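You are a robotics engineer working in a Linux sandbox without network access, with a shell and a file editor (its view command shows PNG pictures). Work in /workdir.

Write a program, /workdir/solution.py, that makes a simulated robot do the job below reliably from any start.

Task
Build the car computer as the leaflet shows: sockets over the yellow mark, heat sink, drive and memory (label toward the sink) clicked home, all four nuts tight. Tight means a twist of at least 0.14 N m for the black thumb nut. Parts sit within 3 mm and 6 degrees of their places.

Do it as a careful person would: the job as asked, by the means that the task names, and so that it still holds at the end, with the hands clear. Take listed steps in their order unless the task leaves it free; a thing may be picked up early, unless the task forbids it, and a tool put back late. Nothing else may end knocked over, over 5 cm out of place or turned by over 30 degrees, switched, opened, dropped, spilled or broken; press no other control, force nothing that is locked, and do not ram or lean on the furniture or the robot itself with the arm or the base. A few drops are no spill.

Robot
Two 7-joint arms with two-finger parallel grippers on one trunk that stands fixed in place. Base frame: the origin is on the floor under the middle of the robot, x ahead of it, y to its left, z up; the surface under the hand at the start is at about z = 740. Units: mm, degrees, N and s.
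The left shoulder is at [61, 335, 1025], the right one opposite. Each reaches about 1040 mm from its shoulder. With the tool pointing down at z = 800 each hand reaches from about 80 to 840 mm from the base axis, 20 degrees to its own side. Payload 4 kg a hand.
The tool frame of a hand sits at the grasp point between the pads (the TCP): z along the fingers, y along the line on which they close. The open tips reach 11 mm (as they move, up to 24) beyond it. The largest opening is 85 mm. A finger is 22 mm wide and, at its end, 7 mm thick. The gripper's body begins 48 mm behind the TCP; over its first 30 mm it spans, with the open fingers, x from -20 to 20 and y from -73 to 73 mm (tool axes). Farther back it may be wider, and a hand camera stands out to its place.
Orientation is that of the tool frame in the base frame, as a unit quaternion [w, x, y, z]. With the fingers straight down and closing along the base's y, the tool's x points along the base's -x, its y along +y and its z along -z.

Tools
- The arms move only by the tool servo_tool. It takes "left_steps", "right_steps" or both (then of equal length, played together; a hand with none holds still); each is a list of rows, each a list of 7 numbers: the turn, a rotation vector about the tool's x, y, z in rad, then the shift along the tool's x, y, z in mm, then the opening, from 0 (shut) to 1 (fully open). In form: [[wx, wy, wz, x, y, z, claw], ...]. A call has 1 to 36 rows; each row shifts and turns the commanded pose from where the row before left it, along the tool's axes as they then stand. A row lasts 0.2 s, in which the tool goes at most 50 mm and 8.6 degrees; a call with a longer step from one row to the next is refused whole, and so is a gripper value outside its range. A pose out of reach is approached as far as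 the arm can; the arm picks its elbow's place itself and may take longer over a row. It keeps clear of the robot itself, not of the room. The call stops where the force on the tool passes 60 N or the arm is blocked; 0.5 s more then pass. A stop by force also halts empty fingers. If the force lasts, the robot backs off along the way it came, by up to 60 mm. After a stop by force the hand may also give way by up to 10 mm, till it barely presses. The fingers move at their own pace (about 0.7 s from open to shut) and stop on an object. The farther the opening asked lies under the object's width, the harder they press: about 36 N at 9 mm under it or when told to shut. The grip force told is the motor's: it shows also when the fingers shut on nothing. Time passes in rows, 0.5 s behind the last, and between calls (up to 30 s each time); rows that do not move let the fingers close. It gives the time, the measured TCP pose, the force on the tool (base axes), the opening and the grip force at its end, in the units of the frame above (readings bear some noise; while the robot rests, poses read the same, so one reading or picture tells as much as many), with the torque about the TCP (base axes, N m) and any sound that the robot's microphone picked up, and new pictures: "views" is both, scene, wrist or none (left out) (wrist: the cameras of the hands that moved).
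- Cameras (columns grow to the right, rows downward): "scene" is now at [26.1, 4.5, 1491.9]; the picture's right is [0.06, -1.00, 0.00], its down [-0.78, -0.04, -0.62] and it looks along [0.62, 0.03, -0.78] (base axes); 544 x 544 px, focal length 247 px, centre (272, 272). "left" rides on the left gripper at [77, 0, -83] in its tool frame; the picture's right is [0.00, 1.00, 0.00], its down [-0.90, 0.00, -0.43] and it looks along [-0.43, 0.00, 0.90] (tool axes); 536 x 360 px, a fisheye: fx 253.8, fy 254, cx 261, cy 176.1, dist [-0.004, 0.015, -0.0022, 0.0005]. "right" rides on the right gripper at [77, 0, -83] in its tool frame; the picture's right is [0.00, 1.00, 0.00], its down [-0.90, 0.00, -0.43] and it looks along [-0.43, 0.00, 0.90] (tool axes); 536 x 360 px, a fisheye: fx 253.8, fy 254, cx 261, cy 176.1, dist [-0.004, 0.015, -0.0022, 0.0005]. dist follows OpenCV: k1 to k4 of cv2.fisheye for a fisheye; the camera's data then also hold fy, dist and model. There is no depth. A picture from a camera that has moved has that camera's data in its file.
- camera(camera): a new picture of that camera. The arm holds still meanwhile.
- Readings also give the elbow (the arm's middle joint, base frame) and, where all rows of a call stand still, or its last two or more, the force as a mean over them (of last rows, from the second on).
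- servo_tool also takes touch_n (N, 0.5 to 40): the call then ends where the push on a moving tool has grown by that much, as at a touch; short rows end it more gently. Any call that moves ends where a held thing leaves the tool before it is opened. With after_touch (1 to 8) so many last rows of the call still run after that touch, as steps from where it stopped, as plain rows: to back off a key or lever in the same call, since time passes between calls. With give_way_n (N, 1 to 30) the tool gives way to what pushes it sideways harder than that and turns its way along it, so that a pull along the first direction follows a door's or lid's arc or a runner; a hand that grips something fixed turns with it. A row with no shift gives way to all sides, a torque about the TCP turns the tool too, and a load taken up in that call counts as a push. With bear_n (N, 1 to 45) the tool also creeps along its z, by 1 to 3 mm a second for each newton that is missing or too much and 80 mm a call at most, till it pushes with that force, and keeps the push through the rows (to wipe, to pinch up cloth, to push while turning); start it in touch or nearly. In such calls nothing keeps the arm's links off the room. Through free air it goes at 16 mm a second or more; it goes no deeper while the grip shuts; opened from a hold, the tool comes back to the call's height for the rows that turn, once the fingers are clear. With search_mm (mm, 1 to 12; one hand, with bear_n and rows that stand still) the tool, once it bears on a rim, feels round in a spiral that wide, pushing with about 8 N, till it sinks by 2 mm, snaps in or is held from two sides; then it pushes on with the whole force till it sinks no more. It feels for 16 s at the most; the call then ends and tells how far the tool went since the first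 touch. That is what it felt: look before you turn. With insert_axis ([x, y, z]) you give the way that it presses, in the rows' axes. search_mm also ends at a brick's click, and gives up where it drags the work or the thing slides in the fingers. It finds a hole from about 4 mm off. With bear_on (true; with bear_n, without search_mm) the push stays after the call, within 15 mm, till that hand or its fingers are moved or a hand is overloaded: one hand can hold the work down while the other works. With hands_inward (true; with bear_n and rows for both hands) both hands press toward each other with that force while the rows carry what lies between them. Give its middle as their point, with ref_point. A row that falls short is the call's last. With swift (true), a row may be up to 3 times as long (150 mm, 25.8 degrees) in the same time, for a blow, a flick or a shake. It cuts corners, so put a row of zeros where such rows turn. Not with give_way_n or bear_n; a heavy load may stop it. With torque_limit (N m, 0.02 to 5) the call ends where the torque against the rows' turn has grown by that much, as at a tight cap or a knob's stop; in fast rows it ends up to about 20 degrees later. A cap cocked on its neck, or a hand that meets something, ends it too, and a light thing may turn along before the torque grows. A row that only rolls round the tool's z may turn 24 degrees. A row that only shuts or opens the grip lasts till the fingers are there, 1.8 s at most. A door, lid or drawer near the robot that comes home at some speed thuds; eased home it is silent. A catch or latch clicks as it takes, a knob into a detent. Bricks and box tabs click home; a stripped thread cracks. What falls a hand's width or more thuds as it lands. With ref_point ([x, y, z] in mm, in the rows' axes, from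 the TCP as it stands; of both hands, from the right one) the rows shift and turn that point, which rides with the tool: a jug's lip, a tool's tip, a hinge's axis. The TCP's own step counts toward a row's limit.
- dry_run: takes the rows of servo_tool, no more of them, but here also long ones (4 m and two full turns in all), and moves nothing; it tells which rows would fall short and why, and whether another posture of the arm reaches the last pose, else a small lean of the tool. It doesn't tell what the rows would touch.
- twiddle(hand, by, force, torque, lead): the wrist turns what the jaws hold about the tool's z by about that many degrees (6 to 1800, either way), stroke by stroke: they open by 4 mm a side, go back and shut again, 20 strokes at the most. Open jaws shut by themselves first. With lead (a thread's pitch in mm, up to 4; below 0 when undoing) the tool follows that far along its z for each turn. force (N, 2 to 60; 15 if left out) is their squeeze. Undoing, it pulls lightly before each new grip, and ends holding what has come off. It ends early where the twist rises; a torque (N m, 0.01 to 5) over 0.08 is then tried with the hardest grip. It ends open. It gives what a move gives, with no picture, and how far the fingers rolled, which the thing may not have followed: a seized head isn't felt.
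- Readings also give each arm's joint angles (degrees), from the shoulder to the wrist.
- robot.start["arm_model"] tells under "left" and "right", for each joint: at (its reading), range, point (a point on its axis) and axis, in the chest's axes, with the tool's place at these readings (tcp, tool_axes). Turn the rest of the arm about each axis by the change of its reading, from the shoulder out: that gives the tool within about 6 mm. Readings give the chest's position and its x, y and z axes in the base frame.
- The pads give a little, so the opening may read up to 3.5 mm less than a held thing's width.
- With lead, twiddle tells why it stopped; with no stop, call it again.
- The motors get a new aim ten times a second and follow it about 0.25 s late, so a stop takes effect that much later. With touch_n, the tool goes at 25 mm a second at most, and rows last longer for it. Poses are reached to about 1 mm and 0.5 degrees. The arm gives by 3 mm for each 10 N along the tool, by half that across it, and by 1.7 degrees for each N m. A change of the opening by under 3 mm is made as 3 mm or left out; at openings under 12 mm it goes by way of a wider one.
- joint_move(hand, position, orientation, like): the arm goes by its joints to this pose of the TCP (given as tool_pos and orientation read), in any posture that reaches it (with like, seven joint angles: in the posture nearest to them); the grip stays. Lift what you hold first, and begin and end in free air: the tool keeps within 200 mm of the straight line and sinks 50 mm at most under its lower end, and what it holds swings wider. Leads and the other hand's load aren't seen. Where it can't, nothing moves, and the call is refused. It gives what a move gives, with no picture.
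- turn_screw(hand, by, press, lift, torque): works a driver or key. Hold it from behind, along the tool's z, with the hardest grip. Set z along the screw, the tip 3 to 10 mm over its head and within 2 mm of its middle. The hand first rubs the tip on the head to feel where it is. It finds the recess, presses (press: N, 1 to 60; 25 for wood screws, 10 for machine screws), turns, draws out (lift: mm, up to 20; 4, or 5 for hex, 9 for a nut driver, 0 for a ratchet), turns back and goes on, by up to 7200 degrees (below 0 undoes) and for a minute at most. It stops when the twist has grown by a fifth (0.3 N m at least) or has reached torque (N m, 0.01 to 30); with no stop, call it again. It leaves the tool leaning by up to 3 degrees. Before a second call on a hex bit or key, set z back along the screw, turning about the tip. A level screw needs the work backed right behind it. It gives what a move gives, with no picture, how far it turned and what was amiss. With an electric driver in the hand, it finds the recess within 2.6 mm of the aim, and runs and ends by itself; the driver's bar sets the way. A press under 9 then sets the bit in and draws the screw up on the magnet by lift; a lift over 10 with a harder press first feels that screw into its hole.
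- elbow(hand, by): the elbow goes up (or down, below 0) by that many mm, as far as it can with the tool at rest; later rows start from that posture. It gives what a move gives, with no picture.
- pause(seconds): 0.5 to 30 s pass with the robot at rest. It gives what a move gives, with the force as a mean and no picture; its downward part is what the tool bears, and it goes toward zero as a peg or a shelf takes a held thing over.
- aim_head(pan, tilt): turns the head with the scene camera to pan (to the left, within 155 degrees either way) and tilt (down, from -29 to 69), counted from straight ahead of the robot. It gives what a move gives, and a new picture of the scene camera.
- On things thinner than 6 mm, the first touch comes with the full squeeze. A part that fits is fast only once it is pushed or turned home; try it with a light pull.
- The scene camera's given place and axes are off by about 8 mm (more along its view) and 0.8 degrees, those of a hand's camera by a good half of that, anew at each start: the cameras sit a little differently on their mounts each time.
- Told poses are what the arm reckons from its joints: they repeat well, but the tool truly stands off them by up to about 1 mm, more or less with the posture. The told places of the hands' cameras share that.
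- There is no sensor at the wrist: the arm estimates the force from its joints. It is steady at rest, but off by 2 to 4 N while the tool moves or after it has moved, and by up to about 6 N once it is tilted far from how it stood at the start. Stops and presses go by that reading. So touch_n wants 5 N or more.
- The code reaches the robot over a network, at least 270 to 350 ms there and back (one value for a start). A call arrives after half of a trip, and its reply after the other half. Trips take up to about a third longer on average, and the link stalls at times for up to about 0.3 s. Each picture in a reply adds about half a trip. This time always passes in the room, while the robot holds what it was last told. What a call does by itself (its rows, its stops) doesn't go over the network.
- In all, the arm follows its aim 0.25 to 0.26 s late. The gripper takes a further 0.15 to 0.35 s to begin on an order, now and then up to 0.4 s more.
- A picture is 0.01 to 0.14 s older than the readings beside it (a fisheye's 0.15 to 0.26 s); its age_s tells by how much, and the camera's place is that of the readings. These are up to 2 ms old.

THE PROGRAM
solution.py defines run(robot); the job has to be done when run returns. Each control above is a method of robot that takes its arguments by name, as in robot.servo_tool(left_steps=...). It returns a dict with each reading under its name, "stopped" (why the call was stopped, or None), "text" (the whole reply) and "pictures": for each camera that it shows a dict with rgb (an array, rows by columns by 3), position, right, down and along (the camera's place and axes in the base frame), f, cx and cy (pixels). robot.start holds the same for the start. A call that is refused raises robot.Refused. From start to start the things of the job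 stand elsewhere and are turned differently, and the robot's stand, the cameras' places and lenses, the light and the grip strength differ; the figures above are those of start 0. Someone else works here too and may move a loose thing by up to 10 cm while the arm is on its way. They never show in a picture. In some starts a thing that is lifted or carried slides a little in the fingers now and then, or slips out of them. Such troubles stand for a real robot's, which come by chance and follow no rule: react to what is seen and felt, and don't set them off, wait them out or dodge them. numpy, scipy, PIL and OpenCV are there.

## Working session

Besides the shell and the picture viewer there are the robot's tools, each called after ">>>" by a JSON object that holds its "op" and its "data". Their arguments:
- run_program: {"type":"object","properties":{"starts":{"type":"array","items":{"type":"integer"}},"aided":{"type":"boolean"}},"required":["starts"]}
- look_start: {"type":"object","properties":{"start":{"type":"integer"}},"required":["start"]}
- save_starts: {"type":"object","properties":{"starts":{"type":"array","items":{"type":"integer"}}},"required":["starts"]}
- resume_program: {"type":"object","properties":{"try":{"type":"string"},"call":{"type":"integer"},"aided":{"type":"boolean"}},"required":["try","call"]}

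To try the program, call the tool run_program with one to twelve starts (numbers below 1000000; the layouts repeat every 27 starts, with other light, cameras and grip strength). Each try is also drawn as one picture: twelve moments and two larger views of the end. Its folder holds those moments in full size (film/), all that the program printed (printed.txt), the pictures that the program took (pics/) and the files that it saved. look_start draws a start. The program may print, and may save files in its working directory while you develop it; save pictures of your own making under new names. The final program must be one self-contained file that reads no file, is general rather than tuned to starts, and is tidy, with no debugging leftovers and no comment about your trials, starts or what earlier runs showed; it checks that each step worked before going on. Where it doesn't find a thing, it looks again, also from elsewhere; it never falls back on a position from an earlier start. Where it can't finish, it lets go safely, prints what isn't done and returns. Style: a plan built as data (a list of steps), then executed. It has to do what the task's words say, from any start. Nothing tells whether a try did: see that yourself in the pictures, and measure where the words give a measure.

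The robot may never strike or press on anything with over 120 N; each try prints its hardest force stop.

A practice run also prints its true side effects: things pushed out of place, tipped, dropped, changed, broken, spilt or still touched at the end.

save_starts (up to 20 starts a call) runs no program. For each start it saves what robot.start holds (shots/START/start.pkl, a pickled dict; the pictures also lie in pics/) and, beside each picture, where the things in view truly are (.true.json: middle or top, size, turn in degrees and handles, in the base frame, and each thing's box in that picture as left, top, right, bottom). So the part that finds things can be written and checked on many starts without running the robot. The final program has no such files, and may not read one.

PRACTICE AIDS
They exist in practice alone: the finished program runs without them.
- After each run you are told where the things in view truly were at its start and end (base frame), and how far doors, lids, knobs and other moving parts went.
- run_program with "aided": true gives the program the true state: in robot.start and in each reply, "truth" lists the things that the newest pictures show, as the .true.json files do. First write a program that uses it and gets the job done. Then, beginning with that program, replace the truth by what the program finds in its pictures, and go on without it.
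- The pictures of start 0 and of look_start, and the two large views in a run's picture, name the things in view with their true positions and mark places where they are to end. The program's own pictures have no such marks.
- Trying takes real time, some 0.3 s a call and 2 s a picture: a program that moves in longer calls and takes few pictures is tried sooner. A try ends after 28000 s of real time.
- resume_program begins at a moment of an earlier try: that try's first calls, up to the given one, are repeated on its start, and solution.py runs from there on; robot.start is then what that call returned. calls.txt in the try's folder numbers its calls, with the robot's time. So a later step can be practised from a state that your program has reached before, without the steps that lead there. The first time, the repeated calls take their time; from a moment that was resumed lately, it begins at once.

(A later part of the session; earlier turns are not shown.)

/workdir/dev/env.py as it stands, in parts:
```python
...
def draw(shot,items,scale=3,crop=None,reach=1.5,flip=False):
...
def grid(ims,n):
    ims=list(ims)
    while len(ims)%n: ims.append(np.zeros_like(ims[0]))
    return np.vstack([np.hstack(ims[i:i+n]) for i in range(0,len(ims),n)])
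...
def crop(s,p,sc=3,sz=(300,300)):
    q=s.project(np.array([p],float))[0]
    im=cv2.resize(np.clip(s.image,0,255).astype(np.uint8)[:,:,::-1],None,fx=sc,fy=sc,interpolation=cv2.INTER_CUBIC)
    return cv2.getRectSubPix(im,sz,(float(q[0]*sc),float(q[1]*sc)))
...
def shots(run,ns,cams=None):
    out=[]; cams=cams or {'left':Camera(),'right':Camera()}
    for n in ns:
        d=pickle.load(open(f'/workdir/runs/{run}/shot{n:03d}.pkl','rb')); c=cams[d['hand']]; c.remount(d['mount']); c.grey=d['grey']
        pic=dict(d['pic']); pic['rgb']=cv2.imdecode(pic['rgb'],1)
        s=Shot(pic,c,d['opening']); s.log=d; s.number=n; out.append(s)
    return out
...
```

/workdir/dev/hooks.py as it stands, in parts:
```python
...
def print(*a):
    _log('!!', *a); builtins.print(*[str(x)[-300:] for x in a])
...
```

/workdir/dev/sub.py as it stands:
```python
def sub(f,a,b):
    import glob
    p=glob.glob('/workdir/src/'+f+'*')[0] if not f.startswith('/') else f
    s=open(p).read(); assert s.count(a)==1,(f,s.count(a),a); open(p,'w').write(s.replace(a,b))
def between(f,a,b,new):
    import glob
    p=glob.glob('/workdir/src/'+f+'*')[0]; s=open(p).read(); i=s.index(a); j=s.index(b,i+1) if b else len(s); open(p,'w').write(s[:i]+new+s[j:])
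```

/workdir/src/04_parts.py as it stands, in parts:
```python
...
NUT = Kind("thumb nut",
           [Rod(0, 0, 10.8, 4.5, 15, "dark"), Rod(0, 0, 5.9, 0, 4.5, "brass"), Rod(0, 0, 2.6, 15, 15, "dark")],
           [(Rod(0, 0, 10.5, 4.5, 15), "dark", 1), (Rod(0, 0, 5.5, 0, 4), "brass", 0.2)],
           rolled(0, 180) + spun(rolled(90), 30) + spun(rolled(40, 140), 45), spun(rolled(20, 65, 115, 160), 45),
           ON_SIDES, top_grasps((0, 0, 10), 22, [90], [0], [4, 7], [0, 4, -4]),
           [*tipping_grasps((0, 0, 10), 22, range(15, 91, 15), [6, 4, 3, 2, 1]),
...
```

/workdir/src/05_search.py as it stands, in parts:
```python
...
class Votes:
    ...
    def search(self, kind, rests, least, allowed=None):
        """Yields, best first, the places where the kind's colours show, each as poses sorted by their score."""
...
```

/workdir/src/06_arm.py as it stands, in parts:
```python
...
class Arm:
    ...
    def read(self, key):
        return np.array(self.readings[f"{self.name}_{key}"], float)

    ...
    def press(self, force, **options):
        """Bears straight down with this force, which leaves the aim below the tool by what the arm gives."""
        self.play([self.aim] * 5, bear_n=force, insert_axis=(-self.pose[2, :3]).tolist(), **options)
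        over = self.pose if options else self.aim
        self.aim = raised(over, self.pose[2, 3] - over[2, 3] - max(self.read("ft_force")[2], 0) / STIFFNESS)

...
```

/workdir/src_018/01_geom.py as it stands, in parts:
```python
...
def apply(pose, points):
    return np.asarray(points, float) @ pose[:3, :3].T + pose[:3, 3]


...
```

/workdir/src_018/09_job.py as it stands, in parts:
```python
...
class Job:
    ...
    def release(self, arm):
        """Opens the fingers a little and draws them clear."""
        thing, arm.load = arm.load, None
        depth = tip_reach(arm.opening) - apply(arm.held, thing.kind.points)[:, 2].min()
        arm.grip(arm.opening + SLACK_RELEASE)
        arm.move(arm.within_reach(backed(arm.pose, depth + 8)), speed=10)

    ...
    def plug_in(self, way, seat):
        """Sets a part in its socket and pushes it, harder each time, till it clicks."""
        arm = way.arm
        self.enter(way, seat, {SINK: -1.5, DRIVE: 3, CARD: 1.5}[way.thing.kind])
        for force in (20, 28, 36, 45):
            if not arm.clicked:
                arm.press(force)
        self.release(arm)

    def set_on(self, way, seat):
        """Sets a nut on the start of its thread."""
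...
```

```bash
cd /workdir; sed -n '/DROPPED memory/,/=== memory/p' runs/020_start11/log.txt | cut -c1-215 | grep -v '^\[[0-9|]*\]        ' | tail -75
```

```text
[426|866]   l servo 1 [455.5  -5.7 767.4] j[23. 45. 62.] l2 e1297 F [-1.5 -0.3  1.5] w67.5 
[427|869]   l servo 6 touch_n=9 [455.8  -5.6 757.9] j[23. 43. 62.] l2 e1293 F [-1.6 -1.7  1.9] w67.5 
[428|870]   l servo 1 [455.6  -5.3 756.7] j[23. 43. 62.] l2 e1292 F [-1.1 -0.2  0.5] w76.5 
[429|871]   l servo 1 [456.1  -4.9 767.3] j[23. 44. 63.] l1 e1298 F [-1.4 -0.4  1.4] w76.5 
[444|897]  refresh #110,111,112,113,114 cpu 10.6 memory card(450.9,-14.9,741.2 y70.5 t90.2) m1.59 vs[0,-1,-1 y150.0 T90] | loose {'he': 0, 'sp': 4, 'th': 4}
[444|897]  route way=True final=False cpu 0.0
[444|897]  PICK left memory card cost 91 (450.9,-14.9,741.2 y70.5 t90.2) -> (619.0,215.4,753.0 y179.9 t0.0) lean 62,28 grasp [16.4 -0.  31.8]
[445|910]  swing left cpu 0.6 [ 35.4  39.9  11.8  86.7 -25.9  59.7 -64.8] -> [ 46.1  42.   30.2  87.1 -38.2  65.  -55.5]
[446|917]   l servo 32 [475.4  27.7 766.5] j[-35.  65. 137.] l62 e1155 F [-0.3  0.9  0.2] w80.5 
[447|917]  measure #115 memory card True share 0.99 moved [-0.6  0.4  0.2] 0.1deg -> (450.3,-14.5,741.4 y64.5 t90.3)  vs[-0,-0,-0 y150.0 T90]
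[448|919]   l servo 1 [471.1  22.1 763.6] j[-35.  64. 138.] l62 e1154 F [0.3 1.  0.2] w80.5 
[449|920]   l servo 3 touch_n=11 [467.   14.2 758.6] j[-35.  62. 138.] l61 e1155 F [0.9 4.1 4.7] w80.5 
[450|922]   l servo 1 [466.4  13.9 758.8] j[-35.  62. 138.] l61 e1155 F [2.1 2.8 4.6] w67.5 
[451|924]   l servo 4 [465.8  13.1 770.7] j[-35.  63. 137.] l62 e1161 F [-0.4  1.3  0.3] w67.5 
[452|925]   l servo 4 [465.   13.1 880.8] j[-37.  69. 130.] l62 e1243 F [0.1 1.4 1.5] w67.5 
[452|925]  swing left cpu 0.4 [ -6.9  59.1 -27.8  83.8 -37.1  68.6 129.8] -> [ -6.9  59.1 -27.8  83.8 -37.1  68.6 129.8]
[453|928]   l servo 5 [488.4  46.6 880.7] j[-26.  64. 128.] l41 e1305 F [-0.1  0.2 -2.2] w67.5 
[454|930]   l joint 0 [488.2  46.6 881. ] j[-10.  60. 116.] l41 e1278 F [-0.1  0.6  0.7] w67.5 
[454|930]  swing left cpu 0.4 [ -1.5  48.6 -22.7  83.7 -25.6  64.  128.5] -> [-10.6  53.5 -41.   83.4  -9.9  60.3 116.2]
[455|935]   l servo 21 [602.8 215.1 880.9] j[ 50.  21. 120.] l28 e1387 F [1.3 0.5 2.6] w67.5 
[456|935]  hold #116 share 0.17 change [-1.  -0.2 -2.3] [-0.   0.6  0. ] total [-1.4 -0.2 -3.2] [-0.   0.6  0. ]  vs[-1,-0,2 y90.0 T0]
[456|935]  measure #116 work board True share 0.95 moved [2.  0.3 0.4] 0.2deg -> (660.7,-29.4,752.4 y0.0 t0.1)  vs[3,-1,-1 y-90.0 T0]
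[457|940]   l servo 8 touch_n=9 [602.7 215.1 799.5] j[ 61.   5. 104.] l27 e1350 F [ 0.3 -0.1  0.7] w67.5 
[458|940]  hold #117 share 0.28 change [ 0. -0.  0.] [-0.  -0.1  0. ] total [-1.4 -0.2 -3.2] [-0.1  0.5  0.1]  vs[-0,-0,-0 y90.0 T0]
[458|940]  measure #117 work board True share 0.84 moved [-0.5 -0.1  0. ] 0.2deg -> (660.2,-29.5,752.0 y0.2 t0.0)  vs[2,-1,-1 y-90.0 T0]
[459|941]   l servo 1 [601.2 214.6 796.4] j[ 62.   3. 103.] l27 e1349 F [ 0.  -1.8  1.8] w67.5 
[460|942]   l servo 1 [601.8 214.7 795.6] j[ 61.   3. 103.] l27 e1348 F [ 0.  -1.4  3.1] w67.5 
[460|942]  home [601.8 215.2 788.1]
[461|944]   l servo 7 touch_n=9 [601.7 214.7 792.7] j[ 62.   2. 102.] l27 e1346 F [1.1 0.3 2.6] w67.5 stopped in row 7 (left hand): TOUCH; the commanded pose now lies on the row's line, as far along as the tool g
[462|946]   l servo 5 touch_n=9 [601.7 215.  791.8] j[ 62.   1. 102.] l28 e1345 F [1.6 0.7 2.7] w67.5 stopped in row 5 (left hand): TOUCH; the commanded pose now lies on the row's line, as far along as the tool g
[463|948]   l servo 5 bear_n=10 [601.4 215.1 787.8] j[ 61.  -1. 101.] l28 e1341 F [-1.9 -1.2  8.9] w67.5 
[464|949]   l servo 2 touch_n=9 [601.6 215.2 787.9] j[ 62.  -0. 101.] l28 e1341 F [-0.4 -1.   1.2] w67.5 
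[465|950]   l servo 1 [601.6 215.2 789.2] j[ 62.   0. 101.] l28 e1342 F [ 0.9 -1.1  1.3] w76.5 
[466|952]   l servo 2 [596.  215.2 802. ] j[ 62.   3. 102.] l28 e1353 F [0.6 0.1 1.1] w76.5 
[468|955]  swing left cpu 0.3 [  7.7  31.7 -12.  111.   52.9  17.5 115.3] -> [ -2.7  34.2 -27.1 110.4  66.9  24.7 104.2]
[483|983]  refresh #118,119,120,121,122 cpu 8.4 memory card(618.9,215.9,751.9 y-179.9 t0.5) m0.91 vs[-0,-0,-1 y90.0 T0] | loose {'he': 0, 'sp': 4, 'th': 4}
[483|983]  route way=True final=True cpu 0.0
[483|983]  PICK left memory card cost 27 (618.9,215.9,751.9 y-179.9 t0.5) -> (680.9,1.3,770.6 y0.1 t0.0) lean 0,0 grasp [ 0.   0.  42.3]
[484|994]   l servo 8 [618.6 215.5 818.3] j[-18.  56. -88.] l0 e1302 F [-0.4  0.4  1.1] w14.8 
[485|994]  measure #123 memory card True share 0.68 moved [-0. -0.  0.] 0.2deg -> (618.9,215.9,751.9 y-179.7 t0.5)  vs[-0,-0,0 y90.0 T0]
[486|996]   l servo 1 [619.  215.6 810.7] j[-19.  56. -89.] l0 e1297 F [ 0.9 -1.6  1.1] w14.8 
[487|998]   l servo 4 touch_n=11 [619.4 216.  794.9] j[-19.  54. -88.] l0 e1289 F [ 0.6 -0.5  0.7] w14.8 
[488|999]   l servo 1 [618.9 216.1 795.1] j[-19.  54. -88.] l0 e1289 F [-1.1 -0.6  2.1] w3.2 
[488|1000] !! memory: the memory card slipped out of the fingers
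[488|1000]  recover
[489|1002]   l servo 1 [618.5 215.7 809.3] j[-18.  56. -88.] l0 e1297 F [-0.3  0.6  1. ] w10.0 
[490|1004]   l servo 6 [618.7 216.  849.3] j[-17.  61. -89.] l0 e1313 F [-0.2 -0.6  1.6] w10.0 
[496|1015]  measure #124,125 main board True share 0.69 moved [-0.5  0.  -1.2] 0.4deg -> (640.5,1.2,768.4 y-0.1 t0.3)  vs[0,0,-0 y-90.0 T0]
[496|1015]  height_in #124,125 memory card None share 0.29  vs[62,-215,18 y90.0 T0]
[505|1033]  height_in #124,125,126,127,128 memory card None share 0.29  vs[62,-215,18 y90.0 T0]
[520|1061]  refresh #129,130,131,132,133 cpu 9.7 memory card(618.1,216.5,751.7 y-179.7 t1.0) m0.91 vs[0,0,-1 y90.0 T0] | loose {'he': 0, 'sp': 4, 'th': 4}
[520|1061]  route way=True final=True cpu 0.0
[520|1061]  PICK left memory card cost 27 (618.1,216.5,751.7 y-179.7 t1.0) -> (680.5,1.2,770.6 y-0.1 t0.0) lean 1,0 grasp [ 0.   0.  42.3]
[521|1074]   l servo 7 [618.9 215.8 817.4] j[-21.  59. -87.] l1 e1294 F [ 2.2 -0.9  0.1] w15.2 
[522|1074]  measure #134 memory card True share 0.71 moved [-0.2  0.   0. ] 0.1deg -> (617.9,216.5,751.7 y-179.6 t0.9)  vs[0,0,-0 y90.0 T0]
[523|1075]   l servo 1 [618.3 216.4 810.7] j[-22.  57. -86.] l0 e1294 F [ 0.5 -0.2  0.4] w15.2 
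[524|1076]   l servo 4 touch_n=11 [617.9 216.8 795. ] j[-22.  55. -86.] l0 e1287 F [ 0.7 -0.2  0.7] w15.2 
[525|1078]   l servo 1 [617.9 216.7 795.2] j[-22.  55. -86.] l0 e1288 F [ 0.7 -0.4  0.6] w3.2 
[526|1080]   l servo 4 [618.2 216.4 809. ] j[-22.  57. -86.] l0 e1294 F [-0.4 -0.3 -0.1] w3.2 
[527|1086]   l servo 28 [680.3   0.5 890.2] j[10. 93. 60.] l0 e1184 F [-0.6  0.5  1.3] w3.2 
[528|1086]  hold #135 share 0.71 change [0. 0. 0.] [0. 0. 0.] total [0.  0.4 0.2] [0. 0. 0.]  vs[0,-1,1 y-90.0 T0]
[528|1086]  measure #135 main board True share 0.75 moved [ 0.3 -0.3 -0.4] 0.1deg -> (640.8,0.9,769.2 y-0.0 t0.1)  vs[0,-0,-0 y-90.0 T0]
[529|1090]   l servo 7 touch_n=9 [680.9   0.2 824.8] j[10. 82. 59.] l0 e1175 F [-0.3  1.8  0.2] w3.2 
[530|1090]  hold #136 share 0.75 change [0. 0. 0.] [0. 0. 0.] total [0.  0.4 0.2] [0. 0. 0.]  vs[-0,-0,1 y-90.0 T0]
[530|1090]  measure #136 main board True share 0.85 moved [-0.4  0.3 -0.4] 0.1deg -> (640.3,1.2,769.2 y-0.0 t0.1)  vs[0,0,-0 y-90.0 T0]
[531|1091]   l servo 1 [679.9   0.5 822.6] j[10. 82. 59.] l0 e1176 F [ 1.   2.6 -0.3] w3.2 
[531|1091]  home [680.3   0.7 812.8]
[532|1094]   l servo 7 touch_n=9 [680.2   0.4 818.4] j[10. 81. 59.] l0 e1174 F [-0.3  0.5  1.8] w3.2 stopped in row 7 (left hand): TOUCH; the commanded pose now lies on the row's line, as far along as the tool g
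[533|1096]   l servo 5 touch_n=9 [680.5   0.4 818.3] j[10. 81. 59.] l0 e1174 F [-2.5 -0.7  8.7] w3.2 
[534|1097]   l servo 5 bear_n=10 [680.6   0.3 818.2] j[10. 81. 59.] l0 e1174 F [-3.1  0.6 10.3] w3.2 
[535|1102]   l servo 5 bear_n=10 search_mm=3 [680.1   1.8 816.2] j[10. 79. 59.] l1 e1182 F [-1.6 -0.3  1.9] w3.2 stopped in row 5 (left hand): it sank and bears again, or is held from two sides; the commanded pose i
[535|1102]      TEXT [ 25.   68.3 -11.   32.8  10.3  78.7  59. ] ["left joints allow a turn about the tool's z of: [120.0, -250.0]", 'the left tool went since the first touch: [-0.4, 1.3, -2.0]', 'heard: snap']
[536|1104]   l servo 1 [680.1   1.9 816.1] j[10. 79. 59.] l1 e1182 F [-1.2  0.3  1.4] w12.0 
[537|1105]   l servo 4 [680.1   2.  837.7] j[10. 81. 59.] l1 e1188 F [-1.3  0.8  1.9] w12.0 
[537|1105] === memory done cpu 72
```

```bash
cd /workdir; cat > dev/clicks.py <<'E'
import glob,re,sys
for f in sorted(glob.glob('/workdir/runs/0*_start*/log.txt')):
    if f.split('/')[-2]<sys.argv[1]: continue
    o=[]; step=''; home=None
    for l in open(f):
        m=re.search(r'=== begin (.*)',l)
        if m: step=m.group(1)[:2]
        m=re.search(r' home \[ *([-\d.]+) +([-\d.]+) +([-\d.]+)',l)
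        if m: home=float(m.group(3))
        if 'heard' in l and 'TEXT' not in l and not step.startswith('nu'):
            m=re.search(r'\d+ ([a-z_=\d ]*)\[ *([-\d.]+) +([-\d.]+) +([-\d.]+) *\].*F \[ *([-\d.]+) +([-\d.]+) +([-\d.]+).*heard: (.*)',l)
            if m and home: o.append(f"{step}:{m.group(1).strip().replace('bear_n=','b').replace('search_mm=','s').replace('touch_n=','t')} {float(m.group(4))-home:+.1f} F{float(m.group(7)):.0f} {m.group(8)[:12]}")
    print(f.split('/')[-2],' | '.join(o))
E
python dev/clicks.py 016 | cut -c1-220
```

```text
016_start0 
016_start12 
016_start15 
016_start20 
016_start23 
016_start24 
016_start5 
016_start7 
016_start8 
017_start15 he:b28 -0.5 F27 snap | dr:b36 +0.1 F36 snap | me:b20 +0.0 F18 snap
017_start7 he: +97.4 F-0 thud | he: +97.6 F-1 thud | he:b35 +19.7 F34 snap | dr:b36 +0.9 F35 snap
018_start0 he:b28 -0.3 F27 snap | dr:b20 -0.6 F19 snap | me: +76.9 F0 thud
018_start1 he:b20 +0.2 F19 snap | dr:b45 +0.8 F45 snap | me:b20 +1.1 F19 snap
018_start12 he:b20 -0.6 F19 snap | dr:b28 -0.1 F27 snap | me:b20 +0.4 F19 snap | sp: +88.8 F-0 thud
018_start16 he:b28 -0.5 F26 snap | dr:b28 +1.1 F27 snap | me: +87.1 F0 thud
018_start20 he:b36 -1.5 F33 snap | dr:b28 -0.3 F27 snap | me:b20 +0.1 F20 snap
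018_start23 he:b45 -3.6 F46 snap | dr:b36 +0.4 F36 snap | me:b20 +0.0 F19 snap
018_start24 he:b20 -0.4 F20 snap | dr:b20 -0.3 F20 snap | me:b20 +0.2 F20 snap
018_start3 he:b20 -0.4 F19 snap | dr:b20 +0.9 F20 snap | me:b20 -0.1 F19 snap
018_start5 he:b36 -0.9 F35 snap | dr:b20 +0.0 F19 snap | me:b20 +1.0 F20 snap
019_start0 he:b36 -2.0 F34 snap | dr: +98.1 F1 thud
019_start1 he:b28 -0.5 F27 snap
019_start11 he:b45 +18.3 F45 snap | dr: +97.6 F2 thud
019_start12 he:b28 -1.7 F27 snap | dr: +97.5 F-2 thud
019_start16 he: +95.3 F1 thud | he:b36 -3.8 F33 snap | dr:b28 -0.7 F28 snap | me: +84.5 F-0 thud
019_start23 he:b45 +17.9 F46 snap | dr:b36 -0.7 F36 snap | me: +96.9 F0 thud
019_start24 he:b20 -1.1 F19 snap | dr: +98.4 F0 thud
019_start7 he: +96.3 F0 thud | he:b35 +18.3 F34 snap | dr:b36 -0.5 F36 snap
020_start0 he:b28 -0.7 F27 snap | dr: +97.3 F1 thud | dr:b20 +0.1 F20 snap | me: +75.2 F0 thud | me:b20 +0.5 F18 snap
020_start1 he:b28 -1.1 F28 snap | dr:b45 -0.8 F45 snap | me:b25 +10.5 F24 snap
020_start11 he:b45 +17.7 F45 snap | dr:b45 -0.4 F45 snap | me: +74.7 F1 thud | me:b10 s3 +3.4 F2 snap
020_start12 he:b36 -3.1 F33 snap | dr: +97.5 F-2 thud | dr:b28 -0.9 F28 snap | me: +83.8 F-0 thud | me:b20 +0.5 F20 snap
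020_start16 he:b28 -1.4 F28 snap | dr:b28 -0.1 F27 snap | me: +85.6 F1 thud | me:b20 -0.2 F18 snap
020_start23 he:b45 +18.4 F46 snap | dr:b36 +0.0 F36 snap | me: +97.4 F-1 thud | me:b20 +0.2 F20 snap
020_start24 he:b20 -9.9 F18 snap | dr: +89.2 F0 thud | dr:b20 -0.4 F20 snap
020_start7 he:b45 +17.8 F45 snap | dr:b28 -0.6 F28 snap | me:b20 +0.2 F18 snap
```

```bash
cd /workdir; cat > /tmp/e.py <<'E'
exec(open('/workdir/dev/sub.py').read())
sub('09','''            if not arm.clicked:
                arm.press(force)
        self.release(arm)''','''            arm.press(force)
            if arm.clicked:
                break
        self.release(arm)''')
E
python /tmp/e.py; for s in 24 12; do echo "### $s"; grep -B7 'did not close' runs/020_start$s/log.txt | grep -E 'PICK|measure|servo|!!' | cut -c1-175; done; grep -A1 'cannot get' runs/020_start24/log.txt | head -3; grep -E 'refresh.*memory' runs/020_start24/log.txt | cut -c1-140
```

```text
### 24
[356|693]  PICK left memory card cost 29 (587.8,202.8,757.6 y-164.7 t99.2) -> (495.8,179.6,757.7 y150.3 t99.2) lean 0,0 grasp [-16.6  -0.    5.2]
[357|709]   l servo 17 [594.8 205.2 786.7] j[-33.  54.  -3.] l0 e1283 F [-0.4 -0.3  0.6] w79.0 
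[358|709]  measure #94 memory card True share 0.82 moved [0.  0.  0.7] 0.2deg -> (587.8,202.9,758.3 y-164.4 t99.3)  vs[1,-0,0 y-75.0 T100]
[359|710]   l servo 1 [595.3 204.8 778.5] j[-33.  54.  -3.] l0 e1278 F [ 0.7 -1.6 -0.4] w79.0 
[360|712]   l servo 2 touch_n=11 [595.  205.4 772.6] j[-34.  53.  -3.] l0 e1276 F [ 1.8 -0.8  0.3] w79.0 
[361|713]   l servo 1 [597.1 205.1 779. ] j[-33.  53.  -3.] l0 e1279 F [-0.3  1.1 10.1] w0.0 
[361|713] !! memory: the fingers did not close on the memory card as they should
[393|774]  PICK left memory card cost 53 (587.8,205.7,753.2 y-159.3 t90.1) -> (526.5,161.3,753.7 y-24.3 t90.1) lean 0,0 grasp [-19.4  -0.   13. ]
[394|795]   l servo 36 [600.2 208.2 785.2] j[  7.  49. 150.] l0 e1301 F [-1.5  0.2 -0.8] w72.5 
[395|795]  measure #105 memory card True share 0.86 moved [-0.2  0.3  0.2] 0.2deg -> (587.6,206.1,753.4 y-136.1 t90.1)  vs[1,-1,-0 y-77.0 T90]
[396|796]   l servo 1 [599.3 209.  777.3] j[  7.  48. 150.] l0 e1297 F [-0.2  0.6  1.3] w72.5 
[397|798]   l servo 1 [600.5 208.9 777.3] j[  7.  48. 150.] l0 e1297 F [-1.5 -1.   0.4] w72.5 
[398|799]   l servo 2 touch_n=11 [599.6 208.6 771.7] j[  7.  48. 149.] l0 e1294 F [-1.4 -1.3  0.8] w72.5 
[399|801]   l servo 1 [602.2 207.3 778.8] j[  7.  48. 149.] l1 e1297 F [ 0.  -0.7  9.7] w0.0 
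[399|801] !! memory: the fingers did not close on the memory card as they should
[461|931]  PICK left memory card cost 58 (586.9,214.1,752.9 y156.4 t90.1) -> (496.0,180.5,753.7 y111.4 t90.1) lean 0,0 grasp [-19.4   0.   13. ]
[462|947]   l servo 17 [598.9 217.4 785.1] j[-33.  54.   0.] l0 e1281 F [ 1.  -1.1 -0.3] w72.5 
[463|947]  measure #126 memory card True share 0.89 moved [-0.  -0.1  0.2] 0.2deg -> (586.8,214.0,753.2 y-152.7 t90.0)  vs[1,-1,-0 y-78.0 T90]
[464|948]   l servo 1 [599.3 216.9 777.1] j[-34.  53.   1.] l0 e1277 F [-2.1 -1.3 -1.5] w72.5 
[465|949]   l servo 2 touch_n=11 [599.7 216.4 772.4] j[-34.  53.   1.] l0 e1275 F [-0.5  0.2  0.5] w72.5 
[466|951]   l servo 1 [601.4 218.3 778.8] j[-34.  53.   1.] l1 e1279 F [-1.2  2.3  9.2] w0.0 
[466|951] !! memory: the fingers did not close on the memory card as they should
### 12
[231|439]  PICK left flash drive cost 15 (572.3,207.8,755.4 y-59.4 t90.1) -> (393.4,-13.7,744.2 y-149.4 t90.1) lean 0,0 grasp [-23.2   5.   17.5]
[232|448]   l servo 14 [555.7 214.6 794.5] j[-17.  46. -49.] l0 e1325 F [ 1.5  0.4 -0.1] w47.2 
[233|448]  measure #67 flash drive True share 0.88 moved [0.3 0.2 0.2] 0.1deg -> (572.6,208.0,755.6 y-27.2 t90.1)  vs[0,0,0 y-129.0 T90]
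[234|449]   l servo 1 [555.9 215.7 785.8] j[-17.  45. -49.] l0 e1320 F [ 0.8 -0.2 -1.5] w47.2 
[235|451]   l servo 2 touch_n=11 [556.3 215.5 778.9] j[-18.  44. -48.] l0 e1317 F [ 0.7  1.  -0.5] w47.2 
[236|453]   l servo 1 [557.6 214.9 783.5] j[-17.  45. -49.] l0 e1318 F [ 0.6 -0.8  0.6] w0.0 stopped in row 1 (left hand): the held thing left the tool; the commanded pose is 
[236|453] !! drive: the fingers did not close on the flash drive as they should
[396|777]  PICK left memory card cost 24 (589.9,209.3,756.3 y-157.0 t91.5) -> (409.3,-80.4,744.3 y-157.0 t91.5) lean 0,0 grasp [16.1  2.9 17.6]
[397|793]   l servo 25 [578.3 223.  789.9] j[-2. 46. 36.] l0 e1317 F [-0.2 -0.3 -1. ] w75.9 
[398|793]  measure #107 memory card True share 0.95 moved [ 0.1 -0.3  0.1] 0.3deg -> (590.0,209.0,756.4 y-160.7 t91.8)  vs[-0,1,-1 y-136.0 T94]
[399|794]   l servo 1 [578.7 223.  780.6] j[-2. 45. 36.] l0 e1312 F [ 0.4 -0.4  0.5] w75.9 
[400|796]   l servo 3 touch_n=11 [579.5 222.9 771.8] j[-2. 43. 36.] l0 e1309 F [ 0.4 -2.3 -0.4] w75.9 
[401|798]   l servo 1 [579.3 221.3 778.5] j[-2. 44. 36.] l0 e1312 F [ 0.9  1.2 -1. ] w0.0 stopped in row 1 (left hand): the held thing left the tool; the commanded pose is now
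[401|798] !! memory: the fingers did not close on the memory card as they should
[431|862] !! memory: the fingers cannot get at the memory card
[431|862]  recover
--
[316|618]  refresh #81,82 cpu 2.4 memory card(569.1,266.7,752.4 y0.1 t0.9) m1.02 vs[1,-0,-1 y-90.0 T0] | loose {'he': 0, 'sp': 4, 'th': 5}
[356|693]  refresh #89,90,91,92,93 cpu 10.6 memory card(587.8,202.8,757.6 y-164.7 t99.2) m1.46 vs[1,-0,-1 y-75.0 T100] | loose {'he': 0, 'sp
[393|774]  refresh #100,101,102,103,104 cpu 12.3 memory card(587.8,205.7,753.2 y-159.3 t90.1) m1.56 vs[1,-1,-1 y-77.0 T90] | loose {'he': 0,
[431|862]  refresh #111,112,113,114,115 cpu 10.5 memory card(586.9,214.0,752.9 y-102.0 t90.1) m1.55 vs[2,-1,-1 y-78.0 T90] | loose {'he': 0,
[461|931]  refresh #121,122,123,124,125 cpu 10.5 memory card(586.9,214.1,752.9 y156.4 t90.1) m1.50 vs[2,-1,-1 y-78.0 T90] | loose {'he': 0, 
[498|1012]  refresh #132,133,134,135,136 cpu 9.5 memory card(588.3,210.5,752.6 y174.9 t90.1) m1.57 vs[1,-0,-1 y-78.0 T90] | loose {'he': 0, 
```

```bash
cd /workdir; grep -B16 'would not go in' runs/020_start1/log.txt | cut -c1-180; echo; grep -B18 -A12 'came off' runs/020_start1/log.txt | cut -c1-200; echo; grep -B5 -A8 'no longer' runs/020_start12/log.txt | cut -c1-170
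```

```text
[322|662]   l servo 5 bear_n=10 search_mm=3 [648.4 -26.9 820.4] j[16. 70. 48.] l4 e1219 F [-2.5  1.5  1.8] w8.0 stopped in row 5 (left hand): it sank and bears again, or is held fr
[322|662]      TEXT [ 25.6  62.8 -17.   45.8  16.5  69.6  47.7] ["left joints allow a turn about the tool's z of: [140.0, -250.0]", 'the left tool went since the first touch: [-5.9
[323|664]   l servo 5 [654.6 -28.5 892.9] j[16. 89. 52.] l0 e1204 F [ 0.5  0.7 -1.3] w8.0 
[324|664]  hold #84 share 0.73 change [0. 0. 0.] [0. 0. 0.] total [ 0.   0.  -0.2] [0. 0. 0.]  vs[-1,-1,3 y93.0 T0]
[324|664]  measure #84 main board True share 0.75 moved [-2.7  1.2 -0.3] 1.1deg -> (649.6,6.2,769.3 y1.7 t0.1)  vs[-1,-1,-0 y-88.0 T0]
[325|668]   l servo 7 touch_n=9 [652.4 -27.4 828.3] j[16. 79. 52.] l0 e1196 F [-0.6  0.4  1. ] w8.0 
[326|668]  hold #85 share 0.75 change [0. 0. 0.] [0. 0. 0.] total [ 0.   0.  -0.2] [0. 0. 0.]  vs[-1,-1,4 y92.0 T1]
[326|668]  measure #85 main board True share 0.72 moved [-0.3 -0.1 -0.3] 0.1deg -> (649.3,6.1,769.3 y1.6 t0.0)  vs[-1,-1,-0 y-88.0 T0]
[327|669]   l servo 1 [651.6 -27.7 825.7] j[16. 78. 52.] l0 e1195 F [-0.7  0.8  1.6] w8.0 
[328|670]   l servo 1 [651.5 -27.9 825.4] j[16. 79. 52.] l0 e1194 F [-1.6  0.7  0.6] w8.0 
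[329|672]   l servo 1 [650.8 -27.5 825.8] j[16. 78. 52.] l0 e1195 F [-1.2  0.7  1.2] w8.0 
[329|672]  home [650.2 -27.  815.2]
[330|674]   l servo 7 touch_n=9 [650.7 -27.6 820.1] j[16. 78. 52.] l0 e1193 F [-2.2  1.8  8. ] w8.0 
[331|676]   l servo 5 bear_n=10 [650.7 -27.7 820.1] j[16. 78. 52.] l0 e1193 F [-3.1  2.5 10.7] w8.0 
[332|692]   l servo 5 bear_n=10 search_mm=3 [647.6 -24.7 820.1] j[16. 69. 52.] l3 e1220 F [-2.4 -7.   9.1] w8.0 
[332|692]      TEXT [ 25.   62.6 -17.2  46.3  16.1  69.4  51.6] ["left joints allow a turn about the tool's z of: [140.0, -250.0]", 'the left tool went since the first touch: [-3.3
[332|692] !! drive: the flash drive would not go in

[616|1377]  measure #150 thumb nut True share 0.79 moved [-1.  -0.1 -0.1] 0.0deg -> (585.7,-352.5,748.9 y90.0 t0.1)  vs[-0,-1,0 y138.0 T0]
[617|1379]   r servo 1 [ 585.6 -352.4  794.1] j[ 3. 47.  0.] l0 e1320 F [2.1 1.4 0.1] w33.6 
[618|1380]   r servo 3 touch_n=11 [ 585.5 -352.2  782.7] j[ 3. 45.  0.] l0 e1315 F [-0.4  0.6  1.2] w33.6 
[619|1382]   r servo 1 [ 585.5 -352.2  783. ] j[ 3. 45.  0.] l0 e1315 F [-0.2  0.6  1.6] w21.7 
[620|1383]   r servo 4 [ 585.  -352.4  797.1] j[ 3. 47.  0.] l0 e1322 F [ 0.2 -0.4 -1.4] w21.7 
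[621|1387]   r servo 16 [694.4 -46.5 879.5] j[ 5. 88. -4.] l0 e1203 F [1.6 1.2 1.4] w21.7 
[622|1387]  hold #151 share 0.16 change [ 0.   0.  -2.9] [-0.2  0.   0. ] total [ 0.  -0.1 -2.7] [-0.2  0.   0. ]  vs[-0,-1,0 y160.0 T0]
[622|1387]  measure #151 top plate True share 0.70 moved [ 2.3  0.7 -0.3] 0.2deg -> (651.4,6.5,817.3 y1.8 t0.1)  vs[0,-1,-1 y-88.0 T0]
[623|1389]   r servo 2 touch_n=9 [697.  -46.5 866. ] j[ 5. 86. -4.] l0 e1196 F [1.8 0.1 1.4] w21.7 
[624|1389]  hold #152 share 0.34 change [ 0.1 -0.1 -0.2] [-0.1  0.   0. ] total [ 0.1 -0.3 -2.9] [-0.3  0.   0. ]  vs[-0,-1,-3 y160.0 T0]
[624|1389]  measure #152 top plate True share 0.75 moved [-0.6  0.6 -0.1] 0.5deg -> (650.7,7.1,817.5 y1.4 t0.1)  vs[-0,0,-1 y-88.0 T0]
[625|1391]   r servo 1 [696.3 -46.6 862.8] j[ 5. 86. -4.] l0 e1197 F [2.7 0.5 1.2] w21.7 
[625|1391]  home [695.9 -46.  851.7]
[626|1393]   r servo 7 touch_n=9 [696.5 -46.3 857. ] j[ 5. 84. -4.] l0 e1196 F [1.2 0.8 4.6] w21.7 
[627|1395]   r servo 5 bear_n=5 [696.5 -46.3 857. ] j[ 5. 84. -4.] l0 e1196 F [1.7 0.9 4.9] w21.7 
[628|1397]   r servo 1 [696.4 -46.4 856.9] j[ 5. 85. -4.] l0 e1195 F [2.6 1.  0.6] w30.4  heard: thud
[629|1398]   r servo 1 [695.5 -45.8 849.6] j[ 5. 84. -4.] l0 e1195 F [0.8 0.8 0.7] w30.4 
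[630|1400]   r twidd 0 by=900 lead=0.7 torque=0.25 [695.5 -45.8 849.8] j[ 5. 84. -4.] l0 e1195 F [0.3 1.  0.5] w0.0 the jaws are shut, and hold nothing fingers rolled: 0.0
[630|1400] !! nut 2: the nut came off its stud
[630|1400]  recover
[631|1402]   r servo 1 [695.5 -45.7 849.8] j[ 5. 84. -4.] l0 e1195 F [0.3 1.1 0.6] w10.1 
[638|1411]  measure #153,154 top plate True share 0.75 moved [ 0.8 -0.5 -0. ] 0.1deg -> (651.6,6.6,817.6 y1.5 t0.1)  vs[1,-0,-1 y-88.0 T0]
[638|1411]  height_in #153,154 thumb nut None share 0.08  vs[-58,-23,66 y123.0 T0]
[647|1429]  height_in #153,154,155,156,157 thumb nut None share 0.07  vs[-58,-23,66 y123.0 T0]
[662|1459]  refresh #158,159,160,161,162 cpu 3.6 thumb nut(756.5,-24.9,750.4 y-89.1 t3.8) m1.12 vs[1,-1,-1 y123.0 T0] | loose {'he': 0, 'sp': 0, 'th': 3}
[677|1492]  refresh #163,164,165,166,167 cpu 2.7 thumb nut(544.8,-216.5,738.8 y2.8 t0.1) m1.29 vs[1,-1,-1 y103.0 T0] thumb nut(544.5,-261.6,754.5 y87.7 t179.5) m1.17 vs[1,-1,-0 y-89.0 T180] | loose {'
[677|1492]  route way=True final=True cpu 0.0
[677|1492]  PICK right thumb nut cost 14 (544.8,-216.5,738.8 y102.8 t0.1) -> (696.9,-46.3,817.6 y111.5 t0.0) lean 0,0 grasp [ 0.   0.  28.2]
[678|1500]   r servo 21 [ 544.9 -216.2  790. ] j[ 8. 42. -7.] l0 e1331 F [1.6 1.9 1.2] w34.0 
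[679|1500]  measure #168 thumb nut True share 0.58 moved [-0.4  0.1 -0.1] 0.0deg -> (544.4,-216.4,738.7 y102.8 t0.1)  vs[0,-0,1 y103.0 T0]
[680|1502]   r servo 1 [ 544.4 -215.6  781.8] j[ 9. 41. -7.] l0 e1327 F [2.6 1.1 0.4] w34.0 

[115|212]  refresh #33,34 cpu 3.3 heat sink(574.4,143.1,750.8 y65.0 t1.2) m1.23 vs[-1,1,-1 y-24.0 T0] | loose {'he': 1, 'sp': 4, 'th': 4}
[115|212]  route way=True final=True cpu 0.0
[115|212]  PICK left heat sink cost 2 (574.4,143.1,750.8 y-115.0 t1.2) -> (637.3,38.9,772.6 y-90.4 t0.0) lean 1,0 grasp [ 0.   0.  30.6]
[116|219]   l servo 11 [575.2 141.7 811. ] j[ 4. 53.  1.] l1 e1314 F [ 0.3 -0.7 -0.4] w52.1 
[117|219]  measure #35 heat sink False share 0.05 moved [2.3 2.6 0. ] 0.7deg -> (576.7,145.7,750.8 y-114.3 t1.2)  vs[-57,-18,-1 y-24.0 T0]
[117|219] !! heat sink: the heat sink is no longer where it was seen
[117|219]  recover
[118|221]   l servo 1 [574.5 142.  811.3] j[ 4. 53.  1.] l1 e1314 F [ 0.3 -0.6 -0.4] w52.1 
[119|222]   l servo 5 [575.3 141.5 851.5] j[ 4. 58.  1.] l1 e1330 F [-0.2  0.5 -2.9] w52.1 
[125|230]  measure #36,37 main board True share 0.80 moved [-0.  -0.1 -1.6] 0.1deg -> (637.2,22.9,768.0 y-0.5 t0.1)  vs[-1,1,-0 y-90.0 T0]
[125|230]  height_in #36,37 heat sink None share 0.16  vs[6,-122,21 y-24.0 T0]
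[134|249]  height_in #36,37,38,39,40 heat sink None share 0.29  vs[6,-122,21 y-24.0 T0]
[149|278]  refresh #41,42,43,44,45 cpu 4.2 heat sink(630.5,161.5,750.7 y66.1 t1.2) m1.20 vs[-0,0,-1 y-24.0 T0] | loose {'he': 1, 'sp': 4, 'th': 4}
[164|312]  refresh #46,47,48,49,50 cpu 3.0 heat sink(630.6,161.5,750.7 y66.1 t0.3) m1.28 vs[-0,0,-1 y-24.0 T0] | loose {'he': 1, 'sp': 4, 'th': 4}
```

```bash
cd /workdir; cat dev/hold_off.py; cat > /tmp/a.py <<'E'
exec(open('/workdir/dev/env.py').read())
S=shots('020_start1',[151,152,153]); ims=[]
for s in S[:2]:
    held=s.log['held']; print(held[:3,3])
    g=S[0].log['held']
    ims.append(crop(s,apply(s.tool@g,NUT.middle),5,(400,400)))
    ims.append(draw(s,[(NUT.solids,s.tool@g)],5,(400,400)))
    ims.append(draw(s,[(NUT.solids,s.tool@S[1].log['held'])],5,(400,400)))
cv2.imwrite('/workdir/v/a.png',grid(ims,3))
E
python /tmp/a.py
```

```text
"""Re-runs check_hold's guesses on stored pictures."""
exec(open('/workdir/dev/env.py').read())
import re
for run in sys.argv[1:]:
    out=[]; prev=None
    for l in open(f'/workdir/runs/{run}/log.txt'):
        if 'PICK' in l: gripped=None
        m=re.search(r'hold #(\d+)',l)
        if not m: continue
        s=shots(run,[int(m.group(1))])[0]; K=KN[s.log['load']]
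        if K in (CARD,DRIVE): continue
        if gripped is None: gripped=s.log['held']
        pivot=s.tool@frame((0,0,18))
        sh=[];dz=[]
        for slid in (0,5,10,15):
            p,x=fit(K.solids,raised(s.tool@gripped,-slid),[s],(0.4,0.2,2,0.3,0.6,0.4),(5,3,1.5,1.5),pivot=pivot); sh.append(x); dz.append((inverse(s.tool)@p)[2,3]-gripped[2,3])
        k=int(np.argmax(np.array(sh)+[.12,0,0,0])); far=[x for x,d in zip(sh,dz) if abs(d-dz[k])>2.5]
        out.append(f"{K.name[:2]}{sh[k]:.2f}/{max(far+[0]):.2f}"+(f"<<{dz[k]:.1f}>>" if abs(dz[k])>2 else ''))
    print(run[4:],*out,flush=True)
[ 0.1804201   0.         31.01749559]
[ 0.14105996 -0.00617172 33.90168401]
```

View /workdir/v/a.png

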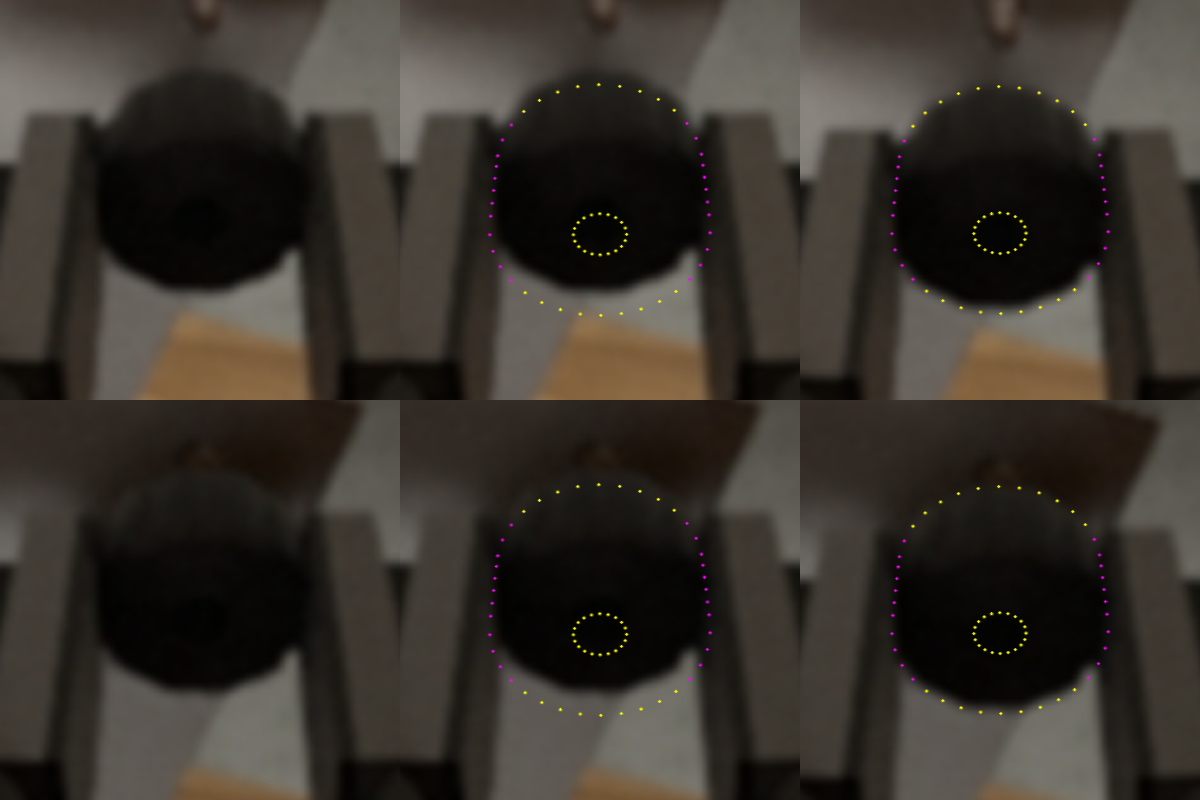

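```bash
cd /workdir; grep -B22 'measure #150' runs/020_start1/log.txt | grep -E 'refresh|PICK' | cut -c1-250; cat > dev/pickz.py <<'E'
import glob,re,sys,collections
R=collections.defaultdict(list)
for f in sorted(glob.glob('/workdir/runs/0*_start*/log.txt')):
    if f.split('/')[-2]<sys.argv[1]: continue
    pk=None
    for l in open(f):
        m=re.search(r'PICK \w+ (.*) cost \d+ \(([-\d.]+),([-\d.]+),([-\d.]+) y\S+ t([\d.]+)\)',l)
        if m: pk=m.group(1); z=float(m.group(4)); t=float(m.group(5)); first=True
        m=re.search(r'hold #\d+ .*total \[ *([-\d.]+) +([-\d.]+) +([-\d.]+) *\].*vs\[(\S+) ',l)
        if m and pk and first:
            first=False
            if t<8: R[pk].append((round(z-(740 if z<746 else 752),1),t,float(m.group(1)),float(m.group(3))))
for k,v in R.items():
    if k in('thumb nut','spacer','heat sink'): print(k,len(v),*(f"{a}/{t}:{x},{z}" for a,t,x,z in sorted(v)))
E
python dev/pickz.py 018
```

```text
[614|1373]  refresh #148,149 cpu 0.4 thumb nut(586.7,-352.4,749.1 y-0.0 t0.1) m1.26 vs[1,-0,-2 y138.0 T0] | loose {'he': 0, 'sp': 0, 'th': 3}
[614|1373]  PICK right thumb nut cost 16 (586.7,-352.4,749.1 y90.0 t0.1) -> (694.7,-46.9,817.6 y111.7 t0.0) lean 0,0 grasp [ 0.   0.  31.2]
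heat sink 23 -1.7/1.1:-0.2,-0.0 -1.4/0.7:-0.2,-0.4 -1.3/0.3:-0.1,-0.3 -1.3/0.5:-0.1,0.6 -1.3/0.7:-0.1,0.3 -1.2/0.3:0.3,0.0 -1.2/1.1:0.0,0.7 -1.1/0.2:0.1,0.1 -1.1/0.5:0.1,0.3 -1.1/1.1:0.1,-0.2 -1.0/0.4:-0.0,-0.1 -1.0/0.8:-0.1,-0.3 -0.9/0.3:0.1,-0.3 -0.9/2.1:0.1,0.3 -0.8/0.2:0.2,-0.0 -0.8/0.7:-0.2,-0.8 -0.7/0.3:0.1,-0.5 -0.7/1.0:-0.1,1.2 -0.6/0.1:0.1,-0.3 -0.6/1.1:-0.0,0.2 -0.5/0.1:0.2,-0.6 -0.4/0.2:-0.1,-0.5 -0.4/0.6:0.1,-0.2
spacer 40 -1.7/0.2:0.1,0.1 -1.3/0.2:0.1,-0.3 -1.3/0.3:0.1,-0.1 -1.2/0.5:0.0,0.3 -1.1/0.2:-0.1,0.9 -1.1/0.3:0.0,-0.0 -1.0/0.1:0.1,0.4 -0.9/0.1:0.2,-0.4 -0.9/0.2:-0.0,-0.3 -0.9/0.2:-0.0,0.2 -0.9/0.3:-0.0,-0.1 -0.8/0.1:-0.0,0.3 -0.8/0.2:-0.1,-0.4 -0.8/0.2:-0.0,0.2 -0.8/0.4:0.1,0.3 -0.7/0.1:-0.0,0.6 -0.7/0.2:0.0,1.2 -0.7/0.2:0.1,-0.6 -0.6/0.1:-0.1,0.4 -0.6/0.1:-0.0,-0.3 -0.6/0.1:0.1,0.2 -0.6/0.2:-0.2,0.2 -0.6/0.2:-0.1,0.1 -0.6/0.4:0.1,0.5 -0.5/0.1:0.1,-0.7 -0.5/0.3:-0.1,-0.5 -0.5/0.5:0.1,-0.1 -0.4/0.1:0.2,-13.4 -0.4/0.2:0.0,-0.2 -0.4/0.3:-0.2,0.2 -0.3/0.1:-0.2,0.1 -0.3/0.2:0.1,-0.2 -0.3/0.3:-0.2,-0.4 -0.3/0.4:-0.0,0.7 -0.3/0.5:-0.0,0.1 -0.1/0.3:0.0,0.3 0.0/0.3:0.0,-0.6 0.1/0.1:0.1,-0.3 0.2/0.3:0.0,-1.9 0.3/0.4:-0.0,-0.2
thumb nut 43 -2.9/0.1:0.0,-2.7 -2.0/1.8:0.0,-0.2 -1.9/1.2:0.2,0.1 -1.6/1.2:0.0,0.3 -1.4/2.0:0.2,-0.3 -1.3/0.1:0.1,-0.6 -1.2/0.0:-0.0,0.2 -1.2/0.1:-0.0,-0.1 -1.2/0.1:0.1,-0.8 -1.1/0.0:0.0,-2.7 -1.1/0.7:-0.0,-0.9 -1.1/1.9:-0.0,-0.5 -0.9/0.0:-0.1,-0.8 -0.9/0.2:0.1,-0.3 -0.9/1.6:0.0,0.0 -0.8/0.1:0.1,-1.6 -0.8/0.1:0.1,-0.7 -0.8/0.1:0.1,0.5 -0.8/1.2:-0.0,-0.7 -0.7/0.1:-0.1,-0.9 -0.7/0.1:-0.1,0.5 -0.7/0.1:0.0,0.4 -0.6/0.1:-0.1,0.7 -0.6/0.1:0.1,-0.9 -0.6/0.1:0.1,-0.4 -0.6/0.1:0.2,-0.8 -0.6/0.1:0.2,-0.8 -0.6/0.2:0.2,1.2 -0.6/0.6:0.0,-0.5 -0.6/2.1:-0.1,0.1 -0.5/0.1:0.1,0.4 -0.5/0.2:0.0,-0.2 -0.5/2.1:-0.0,-0.1 -0.4/0.0:0.0,0.3 -0.4/0.1:-0.3,0.1 -0.4/0.1:0.0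,-0.9 -0.4/0.1:-0.0,-0.9 -0.4/0.1:0.1,0.2 -0.4/0.2:-0.1,0.5 -0.3/0.1:0.0,0.1 -0.2/0.2:-0.1,1.4 -0.1/1.8:-0.2,0.1 0.0/2.1:-0.1,0.1
```

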